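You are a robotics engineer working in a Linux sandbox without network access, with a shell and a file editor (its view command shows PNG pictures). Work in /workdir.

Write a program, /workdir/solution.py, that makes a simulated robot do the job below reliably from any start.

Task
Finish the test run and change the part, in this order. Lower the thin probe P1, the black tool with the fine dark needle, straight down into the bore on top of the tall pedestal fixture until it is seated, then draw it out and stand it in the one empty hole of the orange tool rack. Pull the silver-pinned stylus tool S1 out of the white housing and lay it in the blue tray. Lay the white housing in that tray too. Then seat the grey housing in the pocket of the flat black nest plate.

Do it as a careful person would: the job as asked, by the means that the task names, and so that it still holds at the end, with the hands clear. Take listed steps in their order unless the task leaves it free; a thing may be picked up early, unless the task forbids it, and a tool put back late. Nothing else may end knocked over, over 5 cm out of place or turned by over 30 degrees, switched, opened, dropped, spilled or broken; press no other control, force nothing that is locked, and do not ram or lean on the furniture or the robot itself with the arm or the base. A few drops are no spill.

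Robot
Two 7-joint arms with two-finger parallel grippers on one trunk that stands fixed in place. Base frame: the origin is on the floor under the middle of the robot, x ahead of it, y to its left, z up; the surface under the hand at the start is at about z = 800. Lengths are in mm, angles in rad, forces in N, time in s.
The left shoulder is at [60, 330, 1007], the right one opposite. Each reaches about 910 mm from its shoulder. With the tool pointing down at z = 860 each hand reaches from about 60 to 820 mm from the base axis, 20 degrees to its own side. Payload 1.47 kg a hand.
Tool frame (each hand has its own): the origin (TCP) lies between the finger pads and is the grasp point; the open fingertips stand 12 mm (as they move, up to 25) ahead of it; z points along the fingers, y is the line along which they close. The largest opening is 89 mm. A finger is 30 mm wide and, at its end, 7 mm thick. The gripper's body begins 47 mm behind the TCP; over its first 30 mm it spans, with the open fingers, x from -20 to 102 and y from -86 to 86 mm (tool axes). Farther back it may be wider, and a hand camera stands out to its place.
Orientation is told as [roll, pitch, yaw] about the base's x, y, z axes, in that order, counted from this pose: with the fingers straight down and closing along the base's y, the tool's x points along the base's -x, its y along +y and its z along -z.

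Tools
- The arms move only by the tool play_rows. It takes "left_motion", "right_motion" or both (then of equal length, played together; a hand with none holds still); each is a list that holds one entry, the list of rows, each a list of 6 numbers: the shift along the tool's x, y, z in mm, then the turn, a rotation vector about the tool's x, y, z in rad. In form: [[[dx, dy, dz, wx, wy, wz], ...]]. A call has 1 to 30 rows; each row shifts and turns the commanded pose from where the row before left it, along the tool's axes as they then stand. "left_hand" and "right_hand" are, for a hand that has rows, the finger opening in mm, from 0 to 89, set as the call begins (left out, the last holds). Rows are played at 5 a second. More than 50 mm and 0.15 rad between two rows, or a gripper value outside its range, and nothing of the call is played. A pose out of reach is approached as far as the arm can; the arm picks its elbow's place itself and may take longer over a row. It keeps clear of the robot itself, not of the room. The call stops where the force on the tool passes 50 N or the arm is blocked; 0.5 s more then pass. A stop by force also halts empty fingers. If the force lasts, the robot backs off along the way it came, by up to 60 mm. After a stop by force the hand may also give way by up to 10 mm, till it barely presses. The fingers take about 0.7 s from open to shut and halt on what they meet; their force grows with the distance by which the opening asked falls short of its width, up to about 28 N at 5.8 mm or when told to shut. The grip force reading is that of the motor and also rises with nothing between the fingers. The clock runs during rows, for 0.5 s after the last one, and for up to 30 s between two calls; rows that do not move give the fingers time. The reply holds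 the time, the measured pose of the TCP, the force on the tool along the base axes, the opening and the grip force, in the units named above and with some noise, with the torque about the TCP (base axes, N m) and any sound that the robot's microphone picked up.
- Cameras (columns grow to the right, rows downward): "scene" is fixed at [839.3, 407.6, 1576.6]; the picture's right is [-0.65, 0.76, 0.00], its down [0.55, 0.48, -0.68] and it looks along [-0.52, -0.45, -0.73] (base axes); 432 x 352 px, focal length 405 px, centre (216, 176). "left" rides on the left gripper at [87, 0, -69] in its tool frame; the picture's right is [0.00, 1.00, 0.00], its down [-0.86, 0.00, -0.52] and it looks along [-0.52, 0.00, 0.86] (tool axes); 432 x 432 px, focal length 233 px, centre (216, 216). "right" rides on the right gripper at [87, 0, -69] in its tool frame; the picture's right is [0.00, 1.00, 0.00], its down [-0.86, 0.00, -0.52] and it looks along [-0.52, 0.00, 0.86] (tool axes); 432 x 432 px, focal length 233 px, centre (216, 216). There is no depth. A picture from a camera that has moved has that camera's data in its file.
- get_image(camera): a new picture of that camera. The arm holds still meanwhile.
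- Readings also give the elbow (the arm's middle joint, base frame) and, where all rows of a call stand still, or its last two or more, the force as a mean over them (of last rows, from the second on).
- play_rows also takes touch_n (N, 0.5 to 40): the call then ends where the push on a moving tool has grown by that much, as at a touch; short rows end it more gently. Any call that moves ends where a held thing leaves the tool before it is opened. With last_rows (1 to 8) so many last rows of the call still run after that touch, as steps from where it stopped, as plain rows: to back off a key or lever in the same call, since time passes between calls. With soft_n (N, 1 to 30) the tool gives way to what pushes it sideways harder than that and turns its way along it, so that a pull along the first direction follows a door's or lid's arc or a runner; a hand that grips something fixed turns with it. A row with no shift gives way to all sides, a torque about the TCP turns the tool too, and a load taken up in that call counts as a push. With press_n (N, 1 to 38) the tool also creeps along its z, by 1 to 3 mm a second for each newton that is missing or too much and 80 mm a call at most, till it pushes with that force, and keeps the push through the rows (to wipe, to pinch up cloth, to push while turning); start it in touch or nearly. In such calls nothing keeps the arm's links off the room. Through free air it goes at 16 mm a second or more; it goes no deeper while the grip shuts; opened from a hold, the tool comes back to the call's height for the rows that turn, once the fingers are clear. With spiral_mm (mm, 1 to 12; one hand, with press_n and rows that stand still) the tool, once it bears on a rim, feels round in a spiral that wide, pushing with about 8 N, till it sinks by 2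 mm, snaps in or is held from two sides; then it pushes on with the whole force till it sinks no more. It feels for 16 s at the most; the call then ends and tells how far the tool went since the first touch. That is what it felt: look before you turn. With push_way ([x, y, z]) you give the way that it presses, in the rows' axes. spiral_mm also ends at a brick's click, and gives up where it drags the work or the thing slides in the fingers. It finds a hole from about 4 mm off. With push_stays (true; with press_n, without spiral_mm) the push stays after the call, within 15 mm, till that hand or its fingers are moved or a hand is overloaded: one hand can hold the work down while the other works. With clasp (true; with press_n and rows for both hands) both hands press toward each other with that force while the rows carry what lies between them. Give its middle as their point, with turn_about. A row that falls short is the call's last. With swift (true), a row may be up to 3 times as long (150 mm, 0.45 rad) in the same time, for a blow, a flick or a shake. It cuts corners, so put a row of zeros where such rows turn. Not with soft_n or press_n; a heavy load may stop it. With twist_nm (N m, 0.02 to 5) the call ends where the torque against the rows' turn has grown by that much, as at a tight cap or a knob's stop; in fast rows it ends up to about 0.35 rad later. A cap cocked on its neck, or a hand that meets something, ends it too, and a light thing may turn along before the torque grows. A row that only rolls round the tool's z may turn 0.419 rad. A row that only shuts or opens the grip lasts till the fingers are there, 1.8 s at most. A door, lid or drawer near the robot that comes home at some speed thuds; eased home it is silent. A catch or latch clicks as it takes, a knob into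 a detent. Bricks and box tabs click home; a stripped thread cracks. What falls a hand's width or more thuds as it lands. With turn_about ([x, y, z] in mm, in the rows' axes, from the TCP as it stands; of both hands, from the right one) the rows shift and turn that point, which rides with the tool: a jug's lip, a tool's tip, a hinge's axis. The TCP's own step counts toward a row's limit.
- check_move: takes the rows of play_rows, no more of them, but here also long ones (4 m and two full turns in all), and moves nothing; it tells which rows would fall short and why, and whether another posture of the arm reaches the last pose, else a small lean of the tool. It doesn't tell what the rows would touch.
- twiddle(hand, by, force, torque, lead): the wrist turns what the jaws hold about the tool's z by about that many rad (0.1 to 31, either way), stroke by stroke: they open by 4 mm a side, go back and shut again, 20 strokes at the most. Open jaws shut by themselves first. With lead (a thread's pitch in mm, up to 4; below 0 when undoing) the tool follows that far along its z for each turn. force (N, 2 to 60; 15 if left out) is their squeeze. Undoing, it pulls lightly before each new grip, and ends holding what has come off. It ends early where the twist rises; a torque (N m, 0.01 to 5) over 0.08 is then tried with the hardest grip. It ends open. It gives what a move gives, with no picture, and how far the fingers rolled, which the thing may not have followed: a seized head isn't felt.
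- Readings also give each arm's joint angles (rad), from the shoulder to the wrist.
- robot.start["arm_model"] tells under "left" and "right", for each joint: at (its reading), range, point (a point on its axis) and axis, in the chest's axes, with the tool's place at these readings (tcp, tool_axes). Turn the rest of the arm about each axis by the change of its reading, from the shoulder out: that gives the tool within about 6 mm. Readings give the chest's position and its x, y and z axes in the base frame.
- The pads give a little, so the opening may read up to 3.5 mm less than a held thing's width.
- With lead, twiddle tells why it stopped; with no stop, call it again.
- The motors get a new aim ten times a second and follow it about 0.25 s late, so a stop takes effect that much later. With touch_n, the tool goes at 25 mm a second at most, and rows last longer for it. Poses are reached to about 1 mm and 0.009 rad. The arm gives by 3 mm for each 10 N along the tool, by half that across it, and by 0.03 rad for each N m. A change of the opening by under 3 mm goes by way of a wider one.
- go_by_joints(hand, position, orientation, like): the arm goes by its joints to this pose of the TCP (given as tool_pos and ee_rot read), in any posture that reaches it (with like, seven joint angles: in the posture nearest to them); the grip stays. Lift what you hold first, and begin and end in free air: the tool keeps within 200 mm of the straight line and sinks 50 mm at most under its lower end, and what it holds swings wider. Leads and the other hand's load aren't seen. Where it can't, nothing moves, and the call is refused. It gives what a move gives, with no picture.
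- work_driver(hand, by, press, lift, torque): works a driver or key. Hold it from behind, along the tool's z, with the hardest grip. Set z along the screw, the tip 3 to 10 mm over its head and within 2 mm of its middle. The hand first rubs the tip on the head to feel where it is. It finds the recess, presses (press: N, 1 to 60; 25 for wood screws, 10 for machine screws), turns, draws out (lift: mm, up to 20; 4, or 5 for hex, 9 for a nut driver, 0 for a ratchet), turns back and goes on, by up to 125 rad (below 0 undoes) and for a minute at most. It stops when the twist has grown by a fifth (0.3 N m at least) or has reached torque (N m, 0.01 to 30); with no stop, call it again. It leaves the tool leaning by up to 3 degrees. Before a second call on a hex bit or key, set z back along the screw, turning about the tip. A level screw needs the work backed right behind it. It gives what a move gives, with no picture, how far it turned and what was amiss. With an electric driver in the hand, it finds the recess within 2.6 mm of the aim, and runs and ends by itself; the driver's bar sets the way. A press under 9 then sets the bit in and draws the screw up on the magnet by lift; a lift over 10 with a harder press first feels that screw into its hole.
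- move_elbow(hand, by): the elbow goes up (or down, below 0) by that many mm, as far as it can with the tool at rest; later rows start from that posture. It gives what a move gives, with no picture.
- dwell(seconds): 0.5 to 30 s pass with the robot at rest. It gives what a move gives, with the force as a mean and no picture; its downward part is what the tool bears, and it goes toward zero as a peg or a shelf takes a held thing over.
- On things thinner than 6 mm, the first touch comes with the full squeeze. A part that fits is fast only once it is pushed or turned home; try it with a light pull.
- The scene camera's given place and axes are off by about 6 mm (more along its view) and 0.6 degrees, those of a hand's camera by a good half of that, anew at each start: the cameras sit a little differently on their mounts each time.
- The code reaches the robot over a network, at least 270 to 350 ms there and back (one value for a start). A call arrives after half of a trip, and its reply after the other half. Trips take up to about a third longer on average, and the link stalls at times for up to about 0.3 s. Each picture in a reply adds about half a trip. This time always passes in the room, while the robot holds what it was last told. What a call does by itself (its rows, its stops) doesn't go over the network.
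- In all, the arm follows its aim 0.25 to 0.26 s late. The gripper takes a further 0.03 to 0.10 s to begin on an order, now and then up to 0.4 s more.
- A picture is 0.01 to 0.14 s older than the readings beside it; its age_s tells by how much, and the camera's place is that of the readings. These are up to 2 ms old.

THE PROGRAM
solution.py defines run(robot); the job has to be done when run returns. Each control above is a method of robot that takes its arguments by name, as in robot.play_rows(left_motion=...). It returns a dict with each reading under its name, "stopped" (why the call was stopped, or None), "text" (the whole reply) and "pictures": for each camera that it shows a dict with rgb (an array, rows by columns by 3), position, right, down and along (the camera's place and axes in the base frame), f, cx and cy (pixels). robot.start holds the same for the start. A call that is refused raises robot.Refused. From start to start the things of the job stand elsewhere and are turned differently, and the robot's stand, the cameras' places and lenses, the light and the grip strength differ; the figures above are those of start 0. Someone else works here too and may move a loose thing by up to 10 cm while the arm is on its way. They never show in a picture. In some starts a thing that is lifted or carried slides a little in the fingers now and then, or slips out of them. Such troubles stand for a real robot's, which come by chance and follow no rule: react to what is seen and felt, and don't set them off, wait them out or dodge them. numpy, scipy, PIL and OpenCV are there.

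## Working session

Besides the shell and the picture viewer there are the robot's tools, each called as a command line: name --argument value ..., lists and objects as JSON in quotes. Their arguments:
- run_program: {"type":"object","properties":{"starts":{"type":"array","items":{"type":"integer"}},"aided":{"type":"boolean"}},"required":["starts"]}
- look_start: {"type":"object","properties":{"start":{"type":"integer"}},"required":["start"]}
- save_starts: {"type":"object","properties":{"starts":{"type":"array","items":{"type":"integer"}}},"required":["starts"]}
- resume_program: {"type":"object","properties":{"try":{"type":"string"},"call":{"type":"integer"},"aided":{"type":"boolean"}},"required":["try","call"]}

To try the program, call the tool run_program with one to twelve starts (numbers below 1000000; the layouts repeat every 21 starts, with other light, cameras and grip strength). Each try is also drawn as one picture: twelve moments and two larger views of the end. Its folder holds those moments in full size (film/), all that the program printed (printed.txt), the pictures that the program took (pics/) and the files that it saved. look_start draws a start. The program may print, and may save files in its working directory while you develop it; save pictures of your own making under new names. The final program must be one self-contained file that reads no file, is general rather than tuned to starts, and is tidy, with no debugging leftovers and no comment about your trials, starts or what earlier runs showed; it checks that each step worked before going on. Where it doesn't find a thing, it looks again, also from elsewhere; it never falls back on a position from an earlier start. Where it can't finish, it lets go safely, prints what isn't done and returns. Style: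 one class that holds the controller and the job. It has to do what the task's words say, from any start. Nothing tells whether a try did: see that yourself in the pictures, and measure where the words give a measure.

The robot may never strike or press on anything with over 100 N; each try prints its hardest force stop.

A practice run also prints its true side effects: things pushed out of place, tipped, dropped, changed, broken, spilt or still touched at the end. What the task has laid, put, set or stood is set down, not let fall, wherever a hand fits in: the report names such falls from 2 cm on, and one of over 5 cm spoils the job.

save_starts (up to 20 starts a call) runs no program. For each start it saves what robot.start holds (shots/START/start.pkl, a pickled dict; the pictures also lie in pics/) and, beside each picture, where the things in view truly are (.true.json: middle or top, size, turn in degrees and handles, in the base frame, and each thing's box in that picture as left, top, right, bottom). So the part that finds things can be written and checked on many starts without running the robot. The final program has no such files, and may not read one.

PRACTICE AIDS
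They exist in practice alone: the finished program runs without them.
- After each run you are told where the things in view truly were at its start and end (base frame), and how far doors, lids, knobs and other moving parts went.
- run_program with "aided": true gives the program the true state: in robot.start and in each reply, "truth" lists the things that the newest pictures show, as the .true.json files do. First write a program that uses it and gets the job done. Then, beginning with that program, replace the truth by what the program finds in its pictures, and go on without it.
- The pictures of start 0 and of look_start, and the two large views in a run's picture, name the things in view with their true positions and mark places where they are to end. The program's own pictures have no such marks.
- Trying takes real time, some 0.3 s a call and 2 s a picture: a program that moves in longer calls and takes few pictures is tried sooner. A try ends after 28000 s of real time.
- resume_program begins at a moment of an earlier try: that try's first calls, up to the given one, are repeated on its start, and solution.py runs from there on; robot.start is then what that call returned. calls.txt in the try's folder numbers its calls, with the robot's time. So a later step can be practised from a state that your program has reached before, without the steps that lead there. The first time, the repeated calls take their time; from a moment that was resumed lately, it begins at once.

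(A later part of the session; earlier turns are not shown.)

```bash
cd /workdir && ls && wc -l src/*.py && cat build.sh && cat src/00_head.py src/10_motion.py
```

```text
build.sh
dev
pics
runs
shots
solution.py
src
start0
  251 src/00_head.py
  220 src/10_motion.py
  147 src/30_vision.py
  158 src/40_find.py
  225 src/50_handle.py
  294 src/60_job.py
 1295 total
#!/bin/sh
cd /workdir; cat src/*.py > solution.py
[ "$1" = final ] || cat dev/wrap.py >> solution.py
python -m pyflakes solution.py 2>/dev/null; python -c "import solution" && wc -l solution.py
"""Finish the test run with probe P1, clear the nest plate and seat the grey housing.

Poses are 4x4 matrices in the base frame; lengths are in mm and angles in degrees.
The frame of the probe and of the stylus lies between the two side cones, with z along the pin
and y along the cones. Every other thing's frame lies in the middle of its underside, with x
along it and z up. A grasp is the pose of a thing in the frame of the hand that holds it.
"""
from collections import namedtuple
from contextlib import suppress
from itertools import product
from types import SimpleNamespace

import cv2
import numpy as np
from numpy.linalg import inv, norm
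from scipy import ndimage
from scipy.optimize import least_squares, minimize
from scipy.spatial.transform import Rotation


def shift(x=0.0, y=0.0, z=0.0):
    pose = np.eye(4)
    pose[:3, 3] = x, y, z
    return pose


def spin(rotation_vector):
    pose = np.eye(4)
    pose[:3, :3] = cv2.Rodrigues(np.array(rotation_vector, float))[0]
    return pose


def turn(axis, degrees):
    return spin(np.eye(3)["xyz".index(axis)] * np.radians(degrees))


def about(point, rotation):
    return shift(*point) @ rotation @ shift(*np.negative(point))


def nudge(values):
    """The pose for three shifts followed by three small turns."""
    return shift(*values[:3]) @ spin(np.radians(values[3:6]))


def twist(pose):
    return Rotation.from_matrix(pose[:3, :3]).as_rotvec()


def apply(pose, points):
    return np.asarray(points, float) @ pose[:3, :3].T + pose[:3, 3]


def heading(vector):
    return np.degrees(np.arctan2(vector[1], vector[0]))


def apart(a, b):
    return norm(a[:3, 3] - b[:3, 3])


def askew(a, b):
    return np.degrees(norm(twist(inv(a) @ b)))


def standing(pose):
    """Whether a tool in this pose stands with its pin down."""
    return pose[2, 2] < -0.9


def between(a, b, step=45.0, long_way=False):
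    """Hand poses from a to b: the lean changes directly, the heading the short or the long way round."""
    def split(pose):
        axis = np.cross([0, 0, -1], pose[:3, 2])
        lean = axis * np.arctan2(norm(axis), -pose[2, 2]) / max(norm(axis), 1e-9)
        return np.r_[pose[:3, 3], lean, heading(apply(spin(-lean), -pose[:3, 0]))]

    start = split(a)
    change = split(b) - start
    change[6] = (change[6] + 180) % 360 - 180
    if long_way:
        change[6] -= np.copysign(360, change[6])
    count = int(max(norm(change[:3]) / step, (np.degrees(norm(change[3:6])) + abs(change[6])) / 8)) + 1
    return [shift(*v[:3]) @ spin(v[3:6]) @ turn("z", v[6]) @ turn("y", 180)
            for v in np.linspace(start, start + change, count + 1)[1:]]


def best(matches):
    return max(matches, key=lambda match: match[0], default=(0.0, None))


def distinct(matches):
    """The best of the matches at each place, the best first."""
    kept = []
    for match in sorted(matches, key=lambda match: -match[0]):
        if all(apart(match[1], better[1]) > 25 for better in kept):
            kept.append(match)
    return kept


def climb(score, steps):
    """The values near zero with the highest score, sought with these first steps."""
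    simplex = np.vstack([np.zeros(len(steps)), np.diag(steps)])
    options = {"initial_simplex": simplex, "xatol": 0.03, "fatol": 0.01}
    return minimize(lambda values: -score(values), simplex[0], method="Nelder-Mead", options=options).x


def box(*spans):
    """The corners of a box; a single number spans both ways from zero."""
    return np.array(list(product(*[(-s, s) if np.isscalar(s) else s for s in spans])), float)


def fill(parts, spacing=8.0):
    """A cloud of points that fills these boxes."""
    grids = [np.meshgrid(*[np.linspace(low, high, int((high - low) / spacing) + 2)
                           for low, high in zip(part.min(0), part.max(0))]) for part in parts]
    return np.vstack([np.reshape(grid, (3, -1)).T for grid in grids])


def lowest(parts, pose):
    return apply(pose, np.vstack(parts))[:, 2].min()


def tool_head(length, half_block, cone_span, half_shoulder):
    """The convex parts of a tool's black head: block, cones, shoulder and neck."""
    return [np.vstack([box(10, half_block - 3, length), box(7, half_block, length)]),
            np.vstack([box(2.5, half_block, 2.5), box(0.3, cone_span / 2, 0.3)]),
            box(9, half_shoulder, (3, 7.5)),
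            box(NECK / 2, NECK / 2, (7.5, 20))]


def fingertip(opening):
    """How far the fingertips stand ahead of the TCP."""
    return np.sqrt(55 ** 2 - (opening / 2 - 9) ** 2) - 30


def hand_parts(opening):
    """The boxes that make up a hand: palm, body, camera and the two fingers with their links."""
    parts = [box(28, 52, (-75, -47)), box((-56, 38), 52, (-150, -75)), box((70, 112), 14, (-100, -62))]
    for side, (wide, thick, back, front) in product(
            (-1, 1), ((15, 7, 11, 0), (15, 14, 42, 11), (12, 30, 56, 42), (12, 48, 85, 56))):
        across = side * (opening / 2 + np.array([0, thick]))
        parts.append(box(wide, across, fingertip(opening) - np.array([back, front])))
    return parts


def camera_pose(picture):
    pose = shift(*picture["position"])
    pose[:3, :3] = np.transpose([picture["right"], picture["down"], picture["along"]])
    return pose


def project(view, points):
    seen = (np.asarray(points) - view.pose[:3, 3]) @ view.pose[:3, :3]
    return view.focal * seen[..., :2] / np.maximum(seen[..., 2:], 1) + view.centre


def sample(image, pixels):
    return ndimage.map_coordinates(image, [pixels[..., 1], pixels[..., 0]], order=1)


def silhouette(view, parts, pose):
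    """The pixels covered by those convex parts that lie wholly before the camera."""
    mask = np.zeros(view.size, np.uint8)
    for part in parts:
        if apply(inv(view.pose) @ pose, part)[:, 2].min() > 10:
            pixels = np.round(project(view, apply(pose, part))).astype(np.int32)
            cv2.fillConvexPoly(mask, cv2.convexHull(pixels), 1)
    return mask


def outline(view, parts, pose):
    """Points of a thing along its outline in a view, and the outline's outward normals there."""
    points, normals = [], []
    for part in parts:
        pixels = project(view, apply(pose, part))
        hull = cv2.convexHull(pixels.astype(np.float32), returnPoints=False).ravel()
        for a, b in zip(hull, np.roll(hull, -1)):
            edge = pixels[b] - pixels[a]
            count = min(int(norm(edge) / 1.5), 60)
            points.append(part[a] + np.outer((np.arange(count) + 0.5) / max(count, 1), part[b] - part[a]))
            normals.append(np.tile([edge[1], -edge[0]], (count, 1)) / max(norm(edge), 1))
    points, normals = np.vstack(points), np.vstack(normals)
    outer = sample(silhouette(view, parts, pose), project(view, apply(pose, points)) + 1.7 * normals) == 0
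    return points[outer], normals[outer]


def blur(image, width):
    return cv2.GaussianBlur(image.astype(np.float32), (0, 0), width)


HANDS = ("right", "left")
OTHER = {"right": "left", "left": "right"}
SIDE = {"right": -1, "left": 1}
MOUNT = shift(86.7, 0, -69.1) @ turn("y", -31.1) @ turn("z", 90)
STILL = [0.0] * 6
WIDE_OPEN, HALF_OPEN = 88, 56
ATTEMPTS = 14

TABLE = 800.0
FREE_AIR = 900.0
CARRYING_GAP = 20.0
NECK, HEAD = 12.7, 20.0
PIN_TIP = {"probe": 55.0, "stylus": 57.5}
CONE_SPAN = {"probe": 41.2, "stylus": 39.2}
BORE = np.array([0.0, 0.0, 82.0])
RACK_TOP, RACK_HOLES = 40.0, (-54.0, 0.0, 54.0)
TRAY_FLOOR, POCKET_FLOOR, NEST_TOP = 3.5, 7.0, 9.0
POCKET = np.array([32.0, 21.0])
HOUSING_DECK, HOUSING_TOP = 12.6, 14.5
HOUSING_HOLE = np.array([16.0, 5.0, HOUSING_TOP - 1])
HOUSINGS = ("white housing", "grey housing")
BLACK_THINGS = ("probe", "stylus", "pedestal", "nest", "rack tools", "key fixture")

# How far over the mouth of each hole a tool's cones are when it stands in that hole.
SEATS = {"probe": {"pedestal": 22.0, "rack": 20.0}, "stylus": {"white housing": 46.0}}

SHAPES = {
    "probe": tool_head((-9, 3), 14.5, CONE_SPAN["probe"], 14) + [box(1, 1, (20, PIN_TIP["probe"]))],
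    "stylus": tool_head((-10.7, 4.3), 13.4, CONE_SPAN["stylus"], 8.7) + [box(2, 2, (20, PIN_TIP["stylus"]))],
    "pedestal": [box(30, 29, (0, 5)), box(14, 14, (5, 44)), box(9, 9, (44, BORE[2]))],
    "rack": [box(83.5, 29.5, (0, 4)), box(80, 12.5, (4, RACK_TOP))],
    "tray": [box(85, 35, (0, TRAY_FLOOR)), box((-85, -81), 35, (0, 14)), box((81, 85), 35, (0, 14)),
             box(85, (-35, -31), (0, 14)), box(85, (31, 35), (0, 14))],
    "nest": [box(36, 26, (0, NEST_TOP))],
    "key fixture": [box(36.5, 26, (0, 10)), box(37, 26, (10, 20)), box(32, 14, (20, 82))],
    "white housing": [box(31, 20, (0, HOUSING_TOP))],
    "grey housing": [box(31, 20, (0, HOUSING_TOP))],
}

# How a thing shows in a picture: the parts that stand out and the tone in which they do, the step
# of that tone at their outline, its least value inside, and the quality that counts as a match.
Look = namedtuple("Look", "parts tone step inside match")
LOOKS = {
    "probe": Look(SHAPES["probe"][:-1], "black", 0.25, 0.2, 0.57),
    "stylus": Look(SHAPES["stylus"][:-1], "black", 0.25, 0.2, 0.57),
    "pedestal": Look(SHAPES["pedestal"][:-1], "dark", 0.2, 0.2, 0.55),
    "nest": Look(SHAPES["nest"], "dark", 0.2, -np.inf, 0.7),
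    "key fixture": Look(SHAPES["key fixture"][:1], "dark", 0.2, -np.inf, 0.6),
    "rack": Look(SHAPES["rack"], "orange", 0.2, 0.25, 0.6),
    "tray": Look([box(84, 34, (0, 14))], "blue", 0.08, -np.inf, 0.72),
    "white housing": Look([box(31, 20, (HOUSING_TOP,))], "light", 0.12, 1.2, 0.75),
    "grey housing": Look([box(31, 20, (HOUSING_TOP,))], "light", 0.06, 0.8, 0.78),
}
STANDING_MATCH, SURE_MATCH = 0.75, 0.78
FAR_TRUST = 0.75

# A way to take a thing: the hand, the grasp, the opening before and the opening asked for
# when gripping, and the width of the thing between the fingers.
Grip = namedtuple("Grip", "hand grasp opening squeeze width")
HEAD_GRIP = Grip("left", shift(z=17) @ turn("y", 12) @ turn("z", 90), 42, 0, HEAD)


class Job:
    """The controller of the two arms, and the job.

    A part of the job that fails raises RuntimeError; a load that slips out raises InterruptedError.
    """

    def __init__(self, robot):
        self.robot = robot
        self.state = dict(robot.start)
        self.arms = robot.start["arm_model"]
        self.chest = shift(*robot.start["chest position"])
        self.shoulder = {hand: apply(self.chest, self.arms[hand]["point"][0]) for hand in HANDS}
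        self.mount_error = {hand: np.eye(4) for hand in HANDS}
        self.camera_offset = {
            hand: shift(*(self.tool(hand) - camera_pose(robot.start["pictures"][hand]) @ inv(MOUNT))[:3, 3])
            for hand in HANDS}
        self.shapes = dict(SHAPES)
        self.holes = {"pedestal": BORE, "white housing": HOUSING_HOLE}
        self.things = {}  # the poses of the things at rest
        self.held = {}  # each hand's load
        self.lost = {}  # the last poses of things that must be found again
        self.failed_poses = []  # hand poses tried since the last good grip
        self.misses = 0  # grips that failed in a row
        self.parked = set()
        self.clicked = False

    # ---- The arms' geometry

    def tool(self, hand):
        rotation = Rotation.from_euler("xyz", self.state[hand + "_ee_rot"]).as_rotvec()
        return shift(*self.state[hand + "_tool_pos"]) @ spin(rotation) @ turn("y", 180)

    def hand_and_load(self, hand):
        parts, load = hand_parts(self.state[hand + "_width"]), self.held.get(hand)
        return parts + [apply(load.grasp, part) for part in SHAPES[load.name]] if load else parts

    def stretch(self, hand, pose):
        """The distance from the shoulder to the wrist with the hand in this pose."""
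        arm = apply(pose, (0, 0, -247)) - self.shoulder[hand]
        return np.hypot(norm(np.cross(arm, pose[:3, 2])) - 76, arm @ pose[:3, 2])

    def forward(self, hand, angles):
        """The hand's pose at these joint angles."""
        arm, pose = self.arms[hand], self.chest
        for point, axis, angle in zip(arm["point"], arm["axis"], angles - arm["at"]):
            pose = pose @ about(point, spin(np.multiply(axis, angle)))
        tcp = shift(*arm["tcp"])
        tcp[:3, :3] = np.transpose(arm["tool_axes"])
        return pose @ tcp

    def posture(self, hand, pose):
        """Joint angles, with the elbow up, that reach a pose with some room to spare; else None."""
        if not 185 < self.stretch(hand, pose) < 636:
            return None

        def misfit(angles):
            error = inv(self.forward(hand, angles)) @ pose
            return np.r_[error[:3, 3], 300 * twist(error), 3 * (angles - seed)[[2, 4]]]

        azimuth = np.radians(heading(apply(pose, (0, 0, -247)) - self.shoulder[hand]))
        seed = np.array([-SIDE[hand] * np.clip(azimuth, -2, 2), 0.2, 0.2, 1.7, 0, 1.2, 0])
        seed[6] = -SIDE[hand] * np.radians(heading((inv(self.forward(hand, seed)) @ pose)[:3, 0]))
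        low, high = np.transpose(self.arms[hand]["range"]) + [[0.12], [-0.12]]
        bounds = np.append(low[:6], -7), np.append(high[:6], 7)
        found = least_squares(misfit, seed, bounds=bounds, max_nfev=40, ftol=0.01)
        angles = np.append(found.x[:6], (found.x[6] + np.pi) % (2 * np.pi) - np.pi)
        return angles if norm(found.fun[:6]) < 2 and low[6] < angles[6] < high[6] else None

    def raised(self, hand, pose, level=FREE_AIR):
        """The pose lifted till hand and load are over a level, and drawn in as far as the reach asks."""
        pose = shift(z=max(0, level - lowest(self.hand_and_load(hand), pose))) @ pose
        inward = (self.shoulder[hand] - pose[:3, 3])[:2] / 200
        for _ in range(50):
            if self.stretch(hand, pose) > 634:
                pose = shift(*inward) @ pose
        return pose

    def clearance(self, parts, pose, ignored=()):
        """The least distance from these parts to the known things."""
        cloud, least = apply(pose, fill(parts)), np.inf
        for name in set(self.things) - set(ignored):
            local = apply(inv(self.things[name]), cloud)
            for part in self.shapes[name]:
                least = min(least, norm(local - local.clip(part.min(0), part.max(0)), axis=1).min())
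        return least

    def lift_needed(self, cloud):
        """How far these points must rise (or may sink) to pass over the table and the things on it."""
        floor = np.where(np.abs(cloud[:, 1]) < 440, TABLE, FREE_AIR)
        for name, pose in self.things.items():
            corners = apply(pose, np.vstack(self.shapes[name]))
            beside = (cloud - cloud.clip(corners.min(0), corners.max(0)))[:, :2]
            floor = np.maximum(floor, corners[:, 2].max() * (norm(beside, axis=1) < CARRYING_GAP))
        return (floor + CARRYING_GAP - cloud[:, 2]).max()

    def low_route(self, hand, poses):
        """A route through these poses that keeps the load low, so that it cannot fall far."""
        cloud, poses = fill(self.hand_and_load(hand)), [self.tool(hand)] + poses
        least = np.array([pose[2, 3] + self.lift_needed(apply(pose, cloud)) for pose in poses])
        least = ndimage.maximum_filter1d(least, 3)
        least[[0, -1]] = np.maximum(least[[0, -1]], (poses[0][2, 3], poses[-1][2, 3]))
        route = poses[:1]
        for index, pose in enumerate(poses):
            height = (least - 20 * np.abs(np.arange(len(poses)) - index)).max()
            route += between(route[-1], shift(z=height - pose[2, 3]) @ pose, 30)
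        return route[1:]

    def aim(self, hand, target, distance, lean, swing=0, roll=0, up=12, side=0):
        """The hand's pose for a look at a point. The line of sight leans from the vertical and swings
        from the arm's direction, the hand rolls about it, and the point shows up and aside in the picture."""
        azimuth = heading(target - self.shoulder[hand]) + swing
        return (shift(*target) @ turn("z", azimuth) @ turn("y", 180 - lean) @ turn("z", swing + roll - 90)
                @ shift(z=-distance) @ turn("x", -up) @ turn("y", side) @ inv(MOUNT))

    # ---- Moving

    def read(self, reply):
        """Take in a reply's readings, and notice when a held thing has gone."""
        self.state.update(reply)
        self.clicked |= "click" in reply["text"]
        for hand, load in list(self.held.items()):
            if self.state[hand + "_width"] < load.squeeze + 0.7:
                self.lost[load.name] = self.tool(hand) @ self.held.pop(hand).grasp
                raise InterruptedError(f"the {load.name} slipped out of the fingers")

    def rows(self, hand, poses):
        steps = [inv(a) @ b for a, b in zip([self.tool(hand)] + poses, poses)]
        return [np.r_[step[:3, 3], twist(step)].round(5).tolist() for step in steps]

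    def play(self, hand, rows, **options):
        """Play rows; False if a touch that was asked for ended them."""
        for first in range(0, len(rows), 30):
            self.read(self.robot.play_rows(**{hand + "_motion": [rows[first:first + 30]]}, **options))
            if self.state["stopped"] and "touch_n" in options:
                return False
            if self.state["stopped"]:
                raise RuntimeError(self.state["stopped"])
        return True

    def line(self, hand, goal, step=30.0, **options):
        return self.play(hand, self.rows(hand, between(self.tool(hand), goal, step)), **options)

    def move_by(self, hand, vector, step, **options):
        return self.line(hand, shift(*vector) @ self.tool(hand), step, **options)

    def settle(self, hand, goal, tolerance=0.7, point=(0, 0, 0)):
        """Work off the arm's error at a point of the hand; False if it touches something."""
        for gain in (0.8, 0.6, 0.5, 0.5, 0.5):
            error = apply(goal, point) - apply(self.tool(hand), point)
            if norm(error) < tolerance:
                break
            if not self.move_by(hand, gain * error, 1.5, touch_n=4):
                return False
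        return True

    def sink(self, hand, start, drops, point=(0, 0, 0), step=1.0):
        """Go down from a pose in short calls that keep a point of the hand plumb; False at a touch."""
        for drop in drops:
            error = apply(start, point) - apply(self.tool(hand), point)
            if not self.move_by(hand, (*error[:2] / 2, -drop), step, touch_n=3):
                return False
        return True

    def fingers(self, hand, opening):
        self.read(self.robot.play_rows(**{hand + "_motion": [[STILL]], hand + "_hand": float(opening)}))

    def glide(self, hand, goal):
        """Go straight to a place over the goal, if the arm can."""
        for long_way in (False, True):
            if hand in self.held:
                poses = self.low_route(hand, between(self.tool(hand), goal, 20, long_way))
            else:
                poses = between(self.tool(hand), self.raised(hand, goal), 35, long_way)
            sketch = self.rows(hand, poses[::-(len(poses) // 30 + 1)][::-1])
            if self.robot.check_move(**{hand + "_motion": [sketch]})["text"].startswith("every"):
                return self.play(hand, self.rows(hand, poses))
        return False

    def swing(self, hand, goal):
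        """Go by the joints to a place over the goal, if the arm can; such a move may sag on its way."""
        level = FREE_AIR + (45 if hand in self.held else 75)
        goal = self.raised(hand, goal, level)
        angles = self.posture(hand, goal)
        if angles is None:
            return False
        self.rise(hand, level)
        orientation = Rotation.from_rotvec(twist(goal @ turn("y", 180))).as_euler("xyz")
        try:
            self.read(self.robot.go_by_joints(hand=hand, position=goal[:3, 3].tolist(),
                                              orientation=orientation.tolist(), like=angles.tolist()))
        except self.robot.Refused:
            return False
        return apart(self.tool(hand), goal) < 15

    def rise(self, hand, level=FREE_AIR):
        goal = self.raised(hand, self.tool(hand), level)
        if apart(self.tool(hand), goal) > 4:
            self.line(hand, goal, 20)

    def travel(self, hand, goal, opening=None, company=False):
        """Go to a pose by way of free air. The other hand is parked first, unless it keeps company."""
        if not company:
            self.park(OTHER[hand])
        self.parked.discard(hand)
        if hand not in self.held:
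            self.rise(hand)
            if opening is not None and abs(self.state[hand + "_width"] - opening) > 2:
                self.fingers(hand, opening)
        near = apart(self.tool(hand), goal) < 80 and askew(self.tool(hand), goal) < 25
        ways = (self.glide, self.swing) if near or hand in self.held else (self.swing, self.glide)
        if not any(way(hand, goal) for way in ways):
            raise RuntimeError(f"the {hand} arm finds no way")
        self.play(hand, self.rows(hand, between(self.tool(hand), goal, 20)) + [STILL])

    def park(self, hand):
        if hand not in self.parked:
            self.travel(hand, shift(340, SIDE[hand] * 430, 1080) @ turn("x", 180), company=True)
            self.parked.add(hand)
```

```bash
cd /workdir && cat src/30_vision.py src/40_find.py
```

```text
    # ---- Seeing

    def look(self, hand):
        """A picture of this hand's camera, as tones relative to the table's colour."""
        picture = self.robot.get_image(camera=hand)["pictures"][hand]
        view = SimpleNamespace(
            hand=hand, size=picture["rgb"].shape[:2], focal=picture["f"],
            centre=np.array([picture["cx"], picture["cy"]]) - 0.5,
            pose=self.camera_offset[hand] @ camera_pose(picture) @ self.mount_error[hand])
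        own_hand = silhouette(view, self.hand_and_load(hand), self.tool(hand))
        view.clear = 1 - cv2.dilate(own_hand, np.ones((9, 9)))
        colours = picture["rgb"].astype(np.float32) + 4
        colours /= np.median(colours[view.clear > 0], axis=0)
        red, green, blue = np.moveaxis(colours, 2, 0)
        view.tones = {"light": colours.mean(2), "dark": 1 - colours.max(2), "orange": red - blue, "blue": blue - red,
                      "black": np.log(1.1 / (0.1 + colours.max(2) + 1.3 * np.abs(blue - red))),
                      "red": np.log(red / np.sqrt(green * blue))}
        return view

    def unhidden(self, name, view):
        """The pixels where neither the hand nor a known thing can hide this thing or be taken for it."""
        groups = (BLACK_THINGS, HOUSINGS, ("tray", *PIN_TIP, *HOUSINGS))
        alike = next((group for group in groups if name in group), ())
        clear = view.clear.copy()
        for other in set(alike) & set(self.things) - {name}:
            clear[cv2.dilate(silhouette(view, self.shapes[other], self.things[other]), None) > 0] = 0
        return clear

    def fit(self, name, view, pose):
        """Slide and turn a thing on its level till its outline fits the view. Gives (quality, pose)."""
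        parts, tone, step, least, _ = LOOKS[name]
        clear, image = self.unhidden(name, view), blur(view.tones[tone], 0.6)

        def moved(x, y, yaw):
            return shift(x, y) @ about(pose[:3, 3], turn("z", yaw)) @ pose

        def contrast(places, gap):
            pixels = project(view, places)
            return (sample(image, pixels - gap * normals) - sample(image, pixels + gap * normals)) / step

        for coarse in (True, False):
            points, normals = outline(view, parts, pose)
            seen = sample(clear, project(view, apply(pose, points)) + normals) > 0
            if seen.sum() < max(20, 0.5 * len(seen)):
                return 0.0, pose
            points, normals = points[seen], normals[seen]
            if coarse:
                slides, yaws = np.array(list(product(*[np.arange(-9, 10, 1.5)] * 2, [0]))), np.arange(-9, 10, 3)
                places = np.array([apply(moved(0, 0, yaw), points) + slides[:, None] for yaw in yaws])
                scores = np.clip(contrast(places, 1.6), 0, 1).mean(2)
                yaw, slide = np.unravel_index(scores.argmax(), scores.shape)
                pose = moved(*slides[slide, :2], yaws[yaw])
        pose = moved(*climb(lambda values: np.arcsinh(contrast(apply(moved(*values), points), 1)).mean(), [1, 1, 2]))
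        inside = image[silhouette(view, parts, pose) > 0]
        if not (inside.size and np.quantile(inside, 0.35) > least or standing(pose)):
            return 0.0, pose
        quality = np.clip(contrast(apply(pose, points), 1.3), 0, 1).mean() * seen.mean() ** 0.25
        if name in PIN_TIP and not standing(pose):
            pin, pose = self.pin(view, pose) if pose[2, 2] < 0.5 else (0.6, pose)
            quality *= 0.65 + 0.35 * pin
        return quality, pose

    def pin(self, view, pose):
        """Turn a lying tool to its pin, which may be dark or shine. Gives (quality, pose)."""
        def strength(trial):
            left, *core, right = sample(image, project(view, apply(trial, lines)))
            return np.clip((np.abs(core - (left + right) / 2).max(0) - np.abs(left - right) / 2) / 0.1, 0, 1).mean()

        image = blur(view.tones["light"], 0.6)
        lines = [[(0, y, z) for z in range(25, 53)] for y in (-4.5, -0.8, 0, 0.8, 4.5)]
        trials = {yaw: pose @ about((0, 0, 8), turn("x", yaw)) for yaw in range(-9, 10)}
        return best((strength(trial) - abs(yaw) / 100, trial) for yaw, trial in trials.items())

    def search(self, name, view, rest):
        """The likeliest poses of a thing in a view; rest gives its height and which side is up."""
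        parts, tone, step, _, _ = LOOKS[name]
        cell, aside = 2.5, view.pose[1, 3]
        middle = aside if abs(aside) > 500 else np.clip(aside, -150, 150)
        x, y = np.meshgrid(np.arange(160, 950, cell), middle + np.arange(-400, 400, cell))
        level = apply(rest, parts[0])[:, 2].mean()
        pixels = project(view, np.dstack([x, y, np.full_like(x, level)]))
        plan = sample(blur(view.tones[tone], 0.7), pixels)
        edges = np.tanh(4 * (blur(plan, 0.6) - blur(plan, 2)) / step)
        edges *= cv2.erode(sample(self.unhidden(name, view), pixels), np.ones((3, 3)))
        half = int(np.abs(np.vstack(parts)).max() * 1.2 / cell) + 6
        above = SimpleNamespace(pose=shift(z=level - 1e5), focal=1e5 / cell, centre=half, size=(2 * half + 1,) * 2)
        yaws = np.arange(0, 360 if name in PIN_TIP else 180, 10)
        scores = []
        for yaw in yaws:
            shape = silhouette(above, parts, turn("z", yaw) @ rest)
            scores.append(cv2.filter2D(edges, -1, blur(shape, 0.6) - blur(shape, 2)))
        scores = np.dstack(scores)
        tops = (scores == ndimage.maximum_filter(scores, (15, 15, 13), mode="wrap")) & (scores > 1)
        peaks = sorted(zip(*np.nonzero(tops)), key=scores.item)[-14:]
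        return [shift(x[peak[:2]], y[peak[:2]]) @ turn("z", yaws[peak[2]]) @ rest for peak in peaks]

    def spot(self, view, point, tone, radius, width, reach):
        """Find a level ring (or, with radius 0, a dot) within reach of a point. Gives (quality, middle)."""
        cell, half = 0.2, radius + 2.2 * width
        steps = np.arange(-round((reach + half) / cell), round((reach + half) / cell) + 1) * cell
        x, y = np.meshgrid(steps, steps)
        plan = sample(view.tones[tone], project(view, point + np.dstack([x, y, 0 * x])))
        margin = round(reach / cell)
        pattern = np.exp(-((np.hypot(x, y)[margin:-margin, margin:-margin] - radius) / width) ** 2)
        scores = cv2.matchTemplate(plan, pattern.astype(np.float32), cv2.TM_CCOEFF_NORMED)
        _, quality, _, place = cv2.minMaxLoc(scores)
        return quality, point + np.append((np.array(place) - margin) * cell, 0)

    def mouth(self, fixture, view, point, reach):
        """Find the rack's hole as a dark dot, or the bore as one in a red ring. Gives (quality, middle)."""
        if fixture == "rack":
            return self.spot(view, point, "dark", 0, 2.2, reach)
        ring, ring_middle = self.spot(view, point, "red", 5.2, 1.1, reach)
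        dot, dot_middle = self.spot(view, ring_middle, "dark", 0, 1.6, 3)
        return np.sqrt(max(ring * dot, 0)), dot_middle if dot > min(0.9, ring + 0.1) else ring_middle

    def needle(self, views, pose):
        """Correct the held probe's pose by its needle, as the holding hand and the other one see it."""
        images = [blur(view.tones["dark"], 0.7) for view in views]

        def moved(x, pitch, y, roll):
            return pose @ about((0, 0, 45), nudge([x, y, 0, roll, pitch, 0]))

        def ridge(trial, along, side=np.max):
            points, darker = apply(trial, np.outer(along, (0, 0, 1))), []
            for view, image in zip(views, images):
                aside = np.cross(trial[:3, 2], points[0] - view.pose[:3, 3])
                rows = sample(image, project(view, points + np.outer((0, -2.2, 2.2), aside / norm(aside))[:, None]))
                darker.append(rows[0] - side(rows[1:], axis=0))
            return np.array(darker)

        shaft = np.arange(36, PIN_TIP["probe"] - 2)
        across = max(product(np.arange(-4, 4.1, 0.8), (-4, 0, 4)),
                     key=lambda values: ridge(moved(*values, 0, 0), shaft)[0].clip(0).sum())
        slid = max(product(range(-14, 15), range(-27, 28, 3)),
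                   key=lambda values: ridge(moved(*across, *values), shaft)[1].clip(0).sum())
        pose = moved(*across, *slid)
        for along in (shaft, np.arange(31, PIN_TIP["probe"] - 2, 0.5)):
            pose = moved(*climb(lambda values: ridge(moved(*values), along, np.mean).mean(), [0.5, 2, 0.5, 2]))
            strength = np.median(ridge(pose, shaft), axis=1, keepdims=True)
            if strength.min() < 0.1:
                raise RuntimeError("the probe's needle is not seen")
            ahead = np.arange(38, 80, 0.25)
            present = (ridge(pose, ahead) / strength).clip(0, 1).mean(0) - 0.5
            pose = pose @ shift(z=ahead[present.cumsum().argmax()] - PIN_TIP["probe"])
        return pose

    # ---- Finding things

    def overlook(self, point, distance, lean=8):
        """A view of a point, by the hand that is at work or else by the other one."""
        for hand, more, roll in product(sorted(HANDS, key=self.parked.__contains__), (0, 17), (0, 80, -80, 140, -140)):
            pose = self.aim(hand, point, distance, lean + more, roll=roll)
            pose = shift(z=max(0, FREE_AIR - lowest(self.hand_and_load(hand), pose))) @ pose
            if self.posture(hand, pose) is not None:
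                with suppress(RuntimeError):
                    self.travel(hand, pose, WIDE_OPEN)
                    return self.look(hand)
        raise RuntimeError("no hand gets a view of the place")

    def survey(self, ahead=0, aside=170):
        """Views of the near and the far half of the bench, on both sides."""
        views = []
        for hand in HANDS:
            for pose in (shift(440 + ahead, SIDE[hand] * aside, 1140) @ turn("y", 195),
                         shift(520 - ahead, SIDE[hand] * aside, 1110) @ turn("z", 180) @ turn("y", 211)):
                self.travel(hand, pose, WIDE_OPEN)
                views.append(self.look(hand))
        return views

    def calibrate(self, hand):
        """Learn how a hand's camera sits on its mount, by seeing the bore's ring from several sides."""
        bore, sightings = apply(self.things["pedestal"], BORE), []
        for sight in ((190, 15, 0, 0, 10, 0), (180, 40, 30, 100, 0, 0), (250, 35, 0, 50, 28, 25),
                      (180, 35, 0, 0, 5, 0), (250, 35, 0, -50, 28, -25), (180, 40, -30, -100, 0, 0)):
            with suppress(RuntimeError):
                self.travel(hand, self.raised(hand, self.aim(hand, bore, *sight)), WIDE_OPEN)
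                view = self.look(hand)
                quality, middle = self.mouth("pedestal", view, bore, 22)
                if quality > 0.5:
                    bore = bore if sightings else middle
                    sightings.append((view, project(view, middle)))

        def misfit(values):
            errors = [project(view, apply(view.pose @ inv(view.pose @ nudge(values[3:])), values[:3])) - pixel
                      for view, pixel in sightings]
            return np.r_[np.ravel(errors) / 0.15, (values[2] - bore[2]) / 0.5, values[3:6] / 3, values[6:] / 0.35]

        found = least_squares(misfit, np.r_[bore, np.zeros(6)])
        if len(sightings) < 4 or np.abs(found.fun).max() > 7:
            raise RuntimeError(f"the {hand} camera is not calibrated")
        self.mount_error[hand] = self.mount_error[hand] @ nudge(found.x[3:])
        self.things["pedestal"][:2, 3] = found.x[:2]
        return nudge(found.x[3:])

    def ground(self, name, point):
        """How far over the table the floor is on which a loose thing rests at this point."""
        floors = [("white housing", (31, 20), HOUSING_DECK)] if name in PIN_TIP else []
        for holder, size, floor in floors + [("tray", (80, 30), TRAY_FLOOR), ("nest", (30, 20), POCKET_FLOOR)]:
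            if holder != name and holder in self.things:
                if (np.abs(apply(inv(self.things[holder]), point)[:2]) < size).all():
                    return round(self.things[holder][2, 3] - TABLE) + floor
        return 0.0

    def candidates(self, name, views):
        """What may be this thing in the views, as (quality, pose, view), the best first."""
        def fitted(seed, view):
            return (*self.fit(name, view, shift(z=self.ground(name, seed[:3, 3])) @ seed), view)

        rests = [shift(z=TABLE)]
        if name in PIN_TIP:
            rests = [shift(z=TABLE + HEAD / 2) @ turn("y", 90), shift(z=TABLE - lowest(SHAPES[name], np.eye(4)))]
        found = distinct(fitted(seed, view) for view, rest in product(views, rests)
                         for seed in self.search(name, view, rest))
        if name in PIN_TIP and best(found)[0] < SURE_MATCH:
            found += [fitted(shift(*pose[:2, 3]) @ turn("z", yaw) @ rests[0], view)
                      for (_, pose, view), yaw in product(found[:5], range(0, 360, 18))]
        return distinct(match for match in found if match[0] > 0.45)

    def note(self, name, pose, view):
        """Remember where a thing is; of the rack also which hole has no tool's dark head over it."""
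        def darkness(x):
            head = apply(pose, box((x - 9, x + 9), 0, (65,)))
            return sample(blur(view.tones["dark"], 1.2), project(view, head)).sum()

        if name == "rack":
            if "rack" not in self.things:
                empty = min(RACK_HOLES, key=darkness)
                self.holes["rack"] = np.array([empty, 0, RACK_TOP])
                self.shapes["rack tools"] = [box((x - 21, x + 21), 10, (RACK_TOP, 73))
                                             for x in RACK_HOLES if x != empty]
            self.things["rack tools"] = pose
        self.things[name] = pose
        self.lost.pop(name, None)

    def confirm(self, name, view):
        """Whether a view shows a thing where it is thought to be; its pose is then brought up to date."""
        return name in self.things and self.accept(name, *self.fit(name, view, self.things[name]), view)

    def accept(self, name, quality, pose, view):
        """Whether a match is good enough; it is then remembered."""
        good = quality > (STANDING_MATCH if standing(pose) else LOOKS[name].match)
        if good:
            self.note(name, pose, view)
        return good

    def hole(self, fixture):
        return apply(self.where(fixture), self.holes[fixture])

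    def stands_in(self, name, fixture, view):
        """Whether a view shows a tool standing in a fixture's hole; its pose is then remembered."""
        def best_turn(places):
            return best(self.fit(name, view, place @ turn("z", yaw)) for place in places for yaw in range(0, 180, 18))

        seat = shift(*self.holes[fixture]) @ shift(z=SEATS[name][fixture]) @ turn("y", 180)
        seats = [self.things[fixture] @ turn("z", end) @ seat for end in ((0, 180) if fixture in HOUSINGS else (0,))]
        quality, pose = best_turn([best_turn(seats)[1]])
        return min(apart(pose, seat) for seat in seats) < 12 and self.accept(name, quality, pose, view)

    def find_standing(self, name, fixture):
        """Whether a tool is found standing in a fixture, which may itself have been moved."""
        for lean in (42, 28):
            view = self.overlook(self.hole(fixture), 220, lean)
            if self.stands_in(name, fixture, view):
                return True
            if not self.confirm(fixture, view):
                self.find(fixture)
        return False

    def find(self, name):
        """Look for a thing round its last place, then all over the bench, and check it from close by."""
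        if name in self.things:
            self.lost[name] = self.things.pop(name)
        rounds = [self.survey, lambda: self.survey(90, 300), lambda: self.survey(0, 600)]
        if name in self.lost:
            last = np.append(self.lost[name][:2, 3], TABLE)
            rounds.insert(0, lambda: [self.overlook(last, 330)])
            for fixture in SEATS.get(name, ()):
                if norm((self.hole(fixture) - last)[:2]) < 45 and self.find_standing(name, fixture):
                    return
        for views in rounds:
            matches = []
            for quality, guess, view in self.candidates(name, views())[:3]:
                matches.append((FAR_TRUST * quality, guess, view))
                with suppress(RuntimeError):
                    if best(matches)[0] < SURE_MATCH:
                        matches += self.candidates(name, [self.overlook(guess[:3, 3], 200)])
            if matches and self.accept(name, *best(matches)):
                for neighbour in sorted({"tray", "nest", "stylus"} & set(self.things) - {name}):
                    if apart(self.things[neighbour], self.things[name]) < 130:
                        self.confirm(neighbour, best(matches)[2])
                return
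        raise RuntimeError(f"the {name} is not found")

    def where(self, name):
        if name not in self.things:
            self.find(name)
        return self.things[name]

    def clear_spot(self, cost=lambda spot: 0):
        """A point on the table, far from all things, that both hands reach."""
        spots = [shift(x, y, TABLE) for x, y in product(range(360, 580, 20), range(-120, 121, 20))]
        return max(spots, key=lambda spot: min(self.clearance([box(1, 1, (0, 1))], spot), 110)
                   - 0.15 * apart(spot, shift(500, 0, TABLE)) - cost(spot))
```

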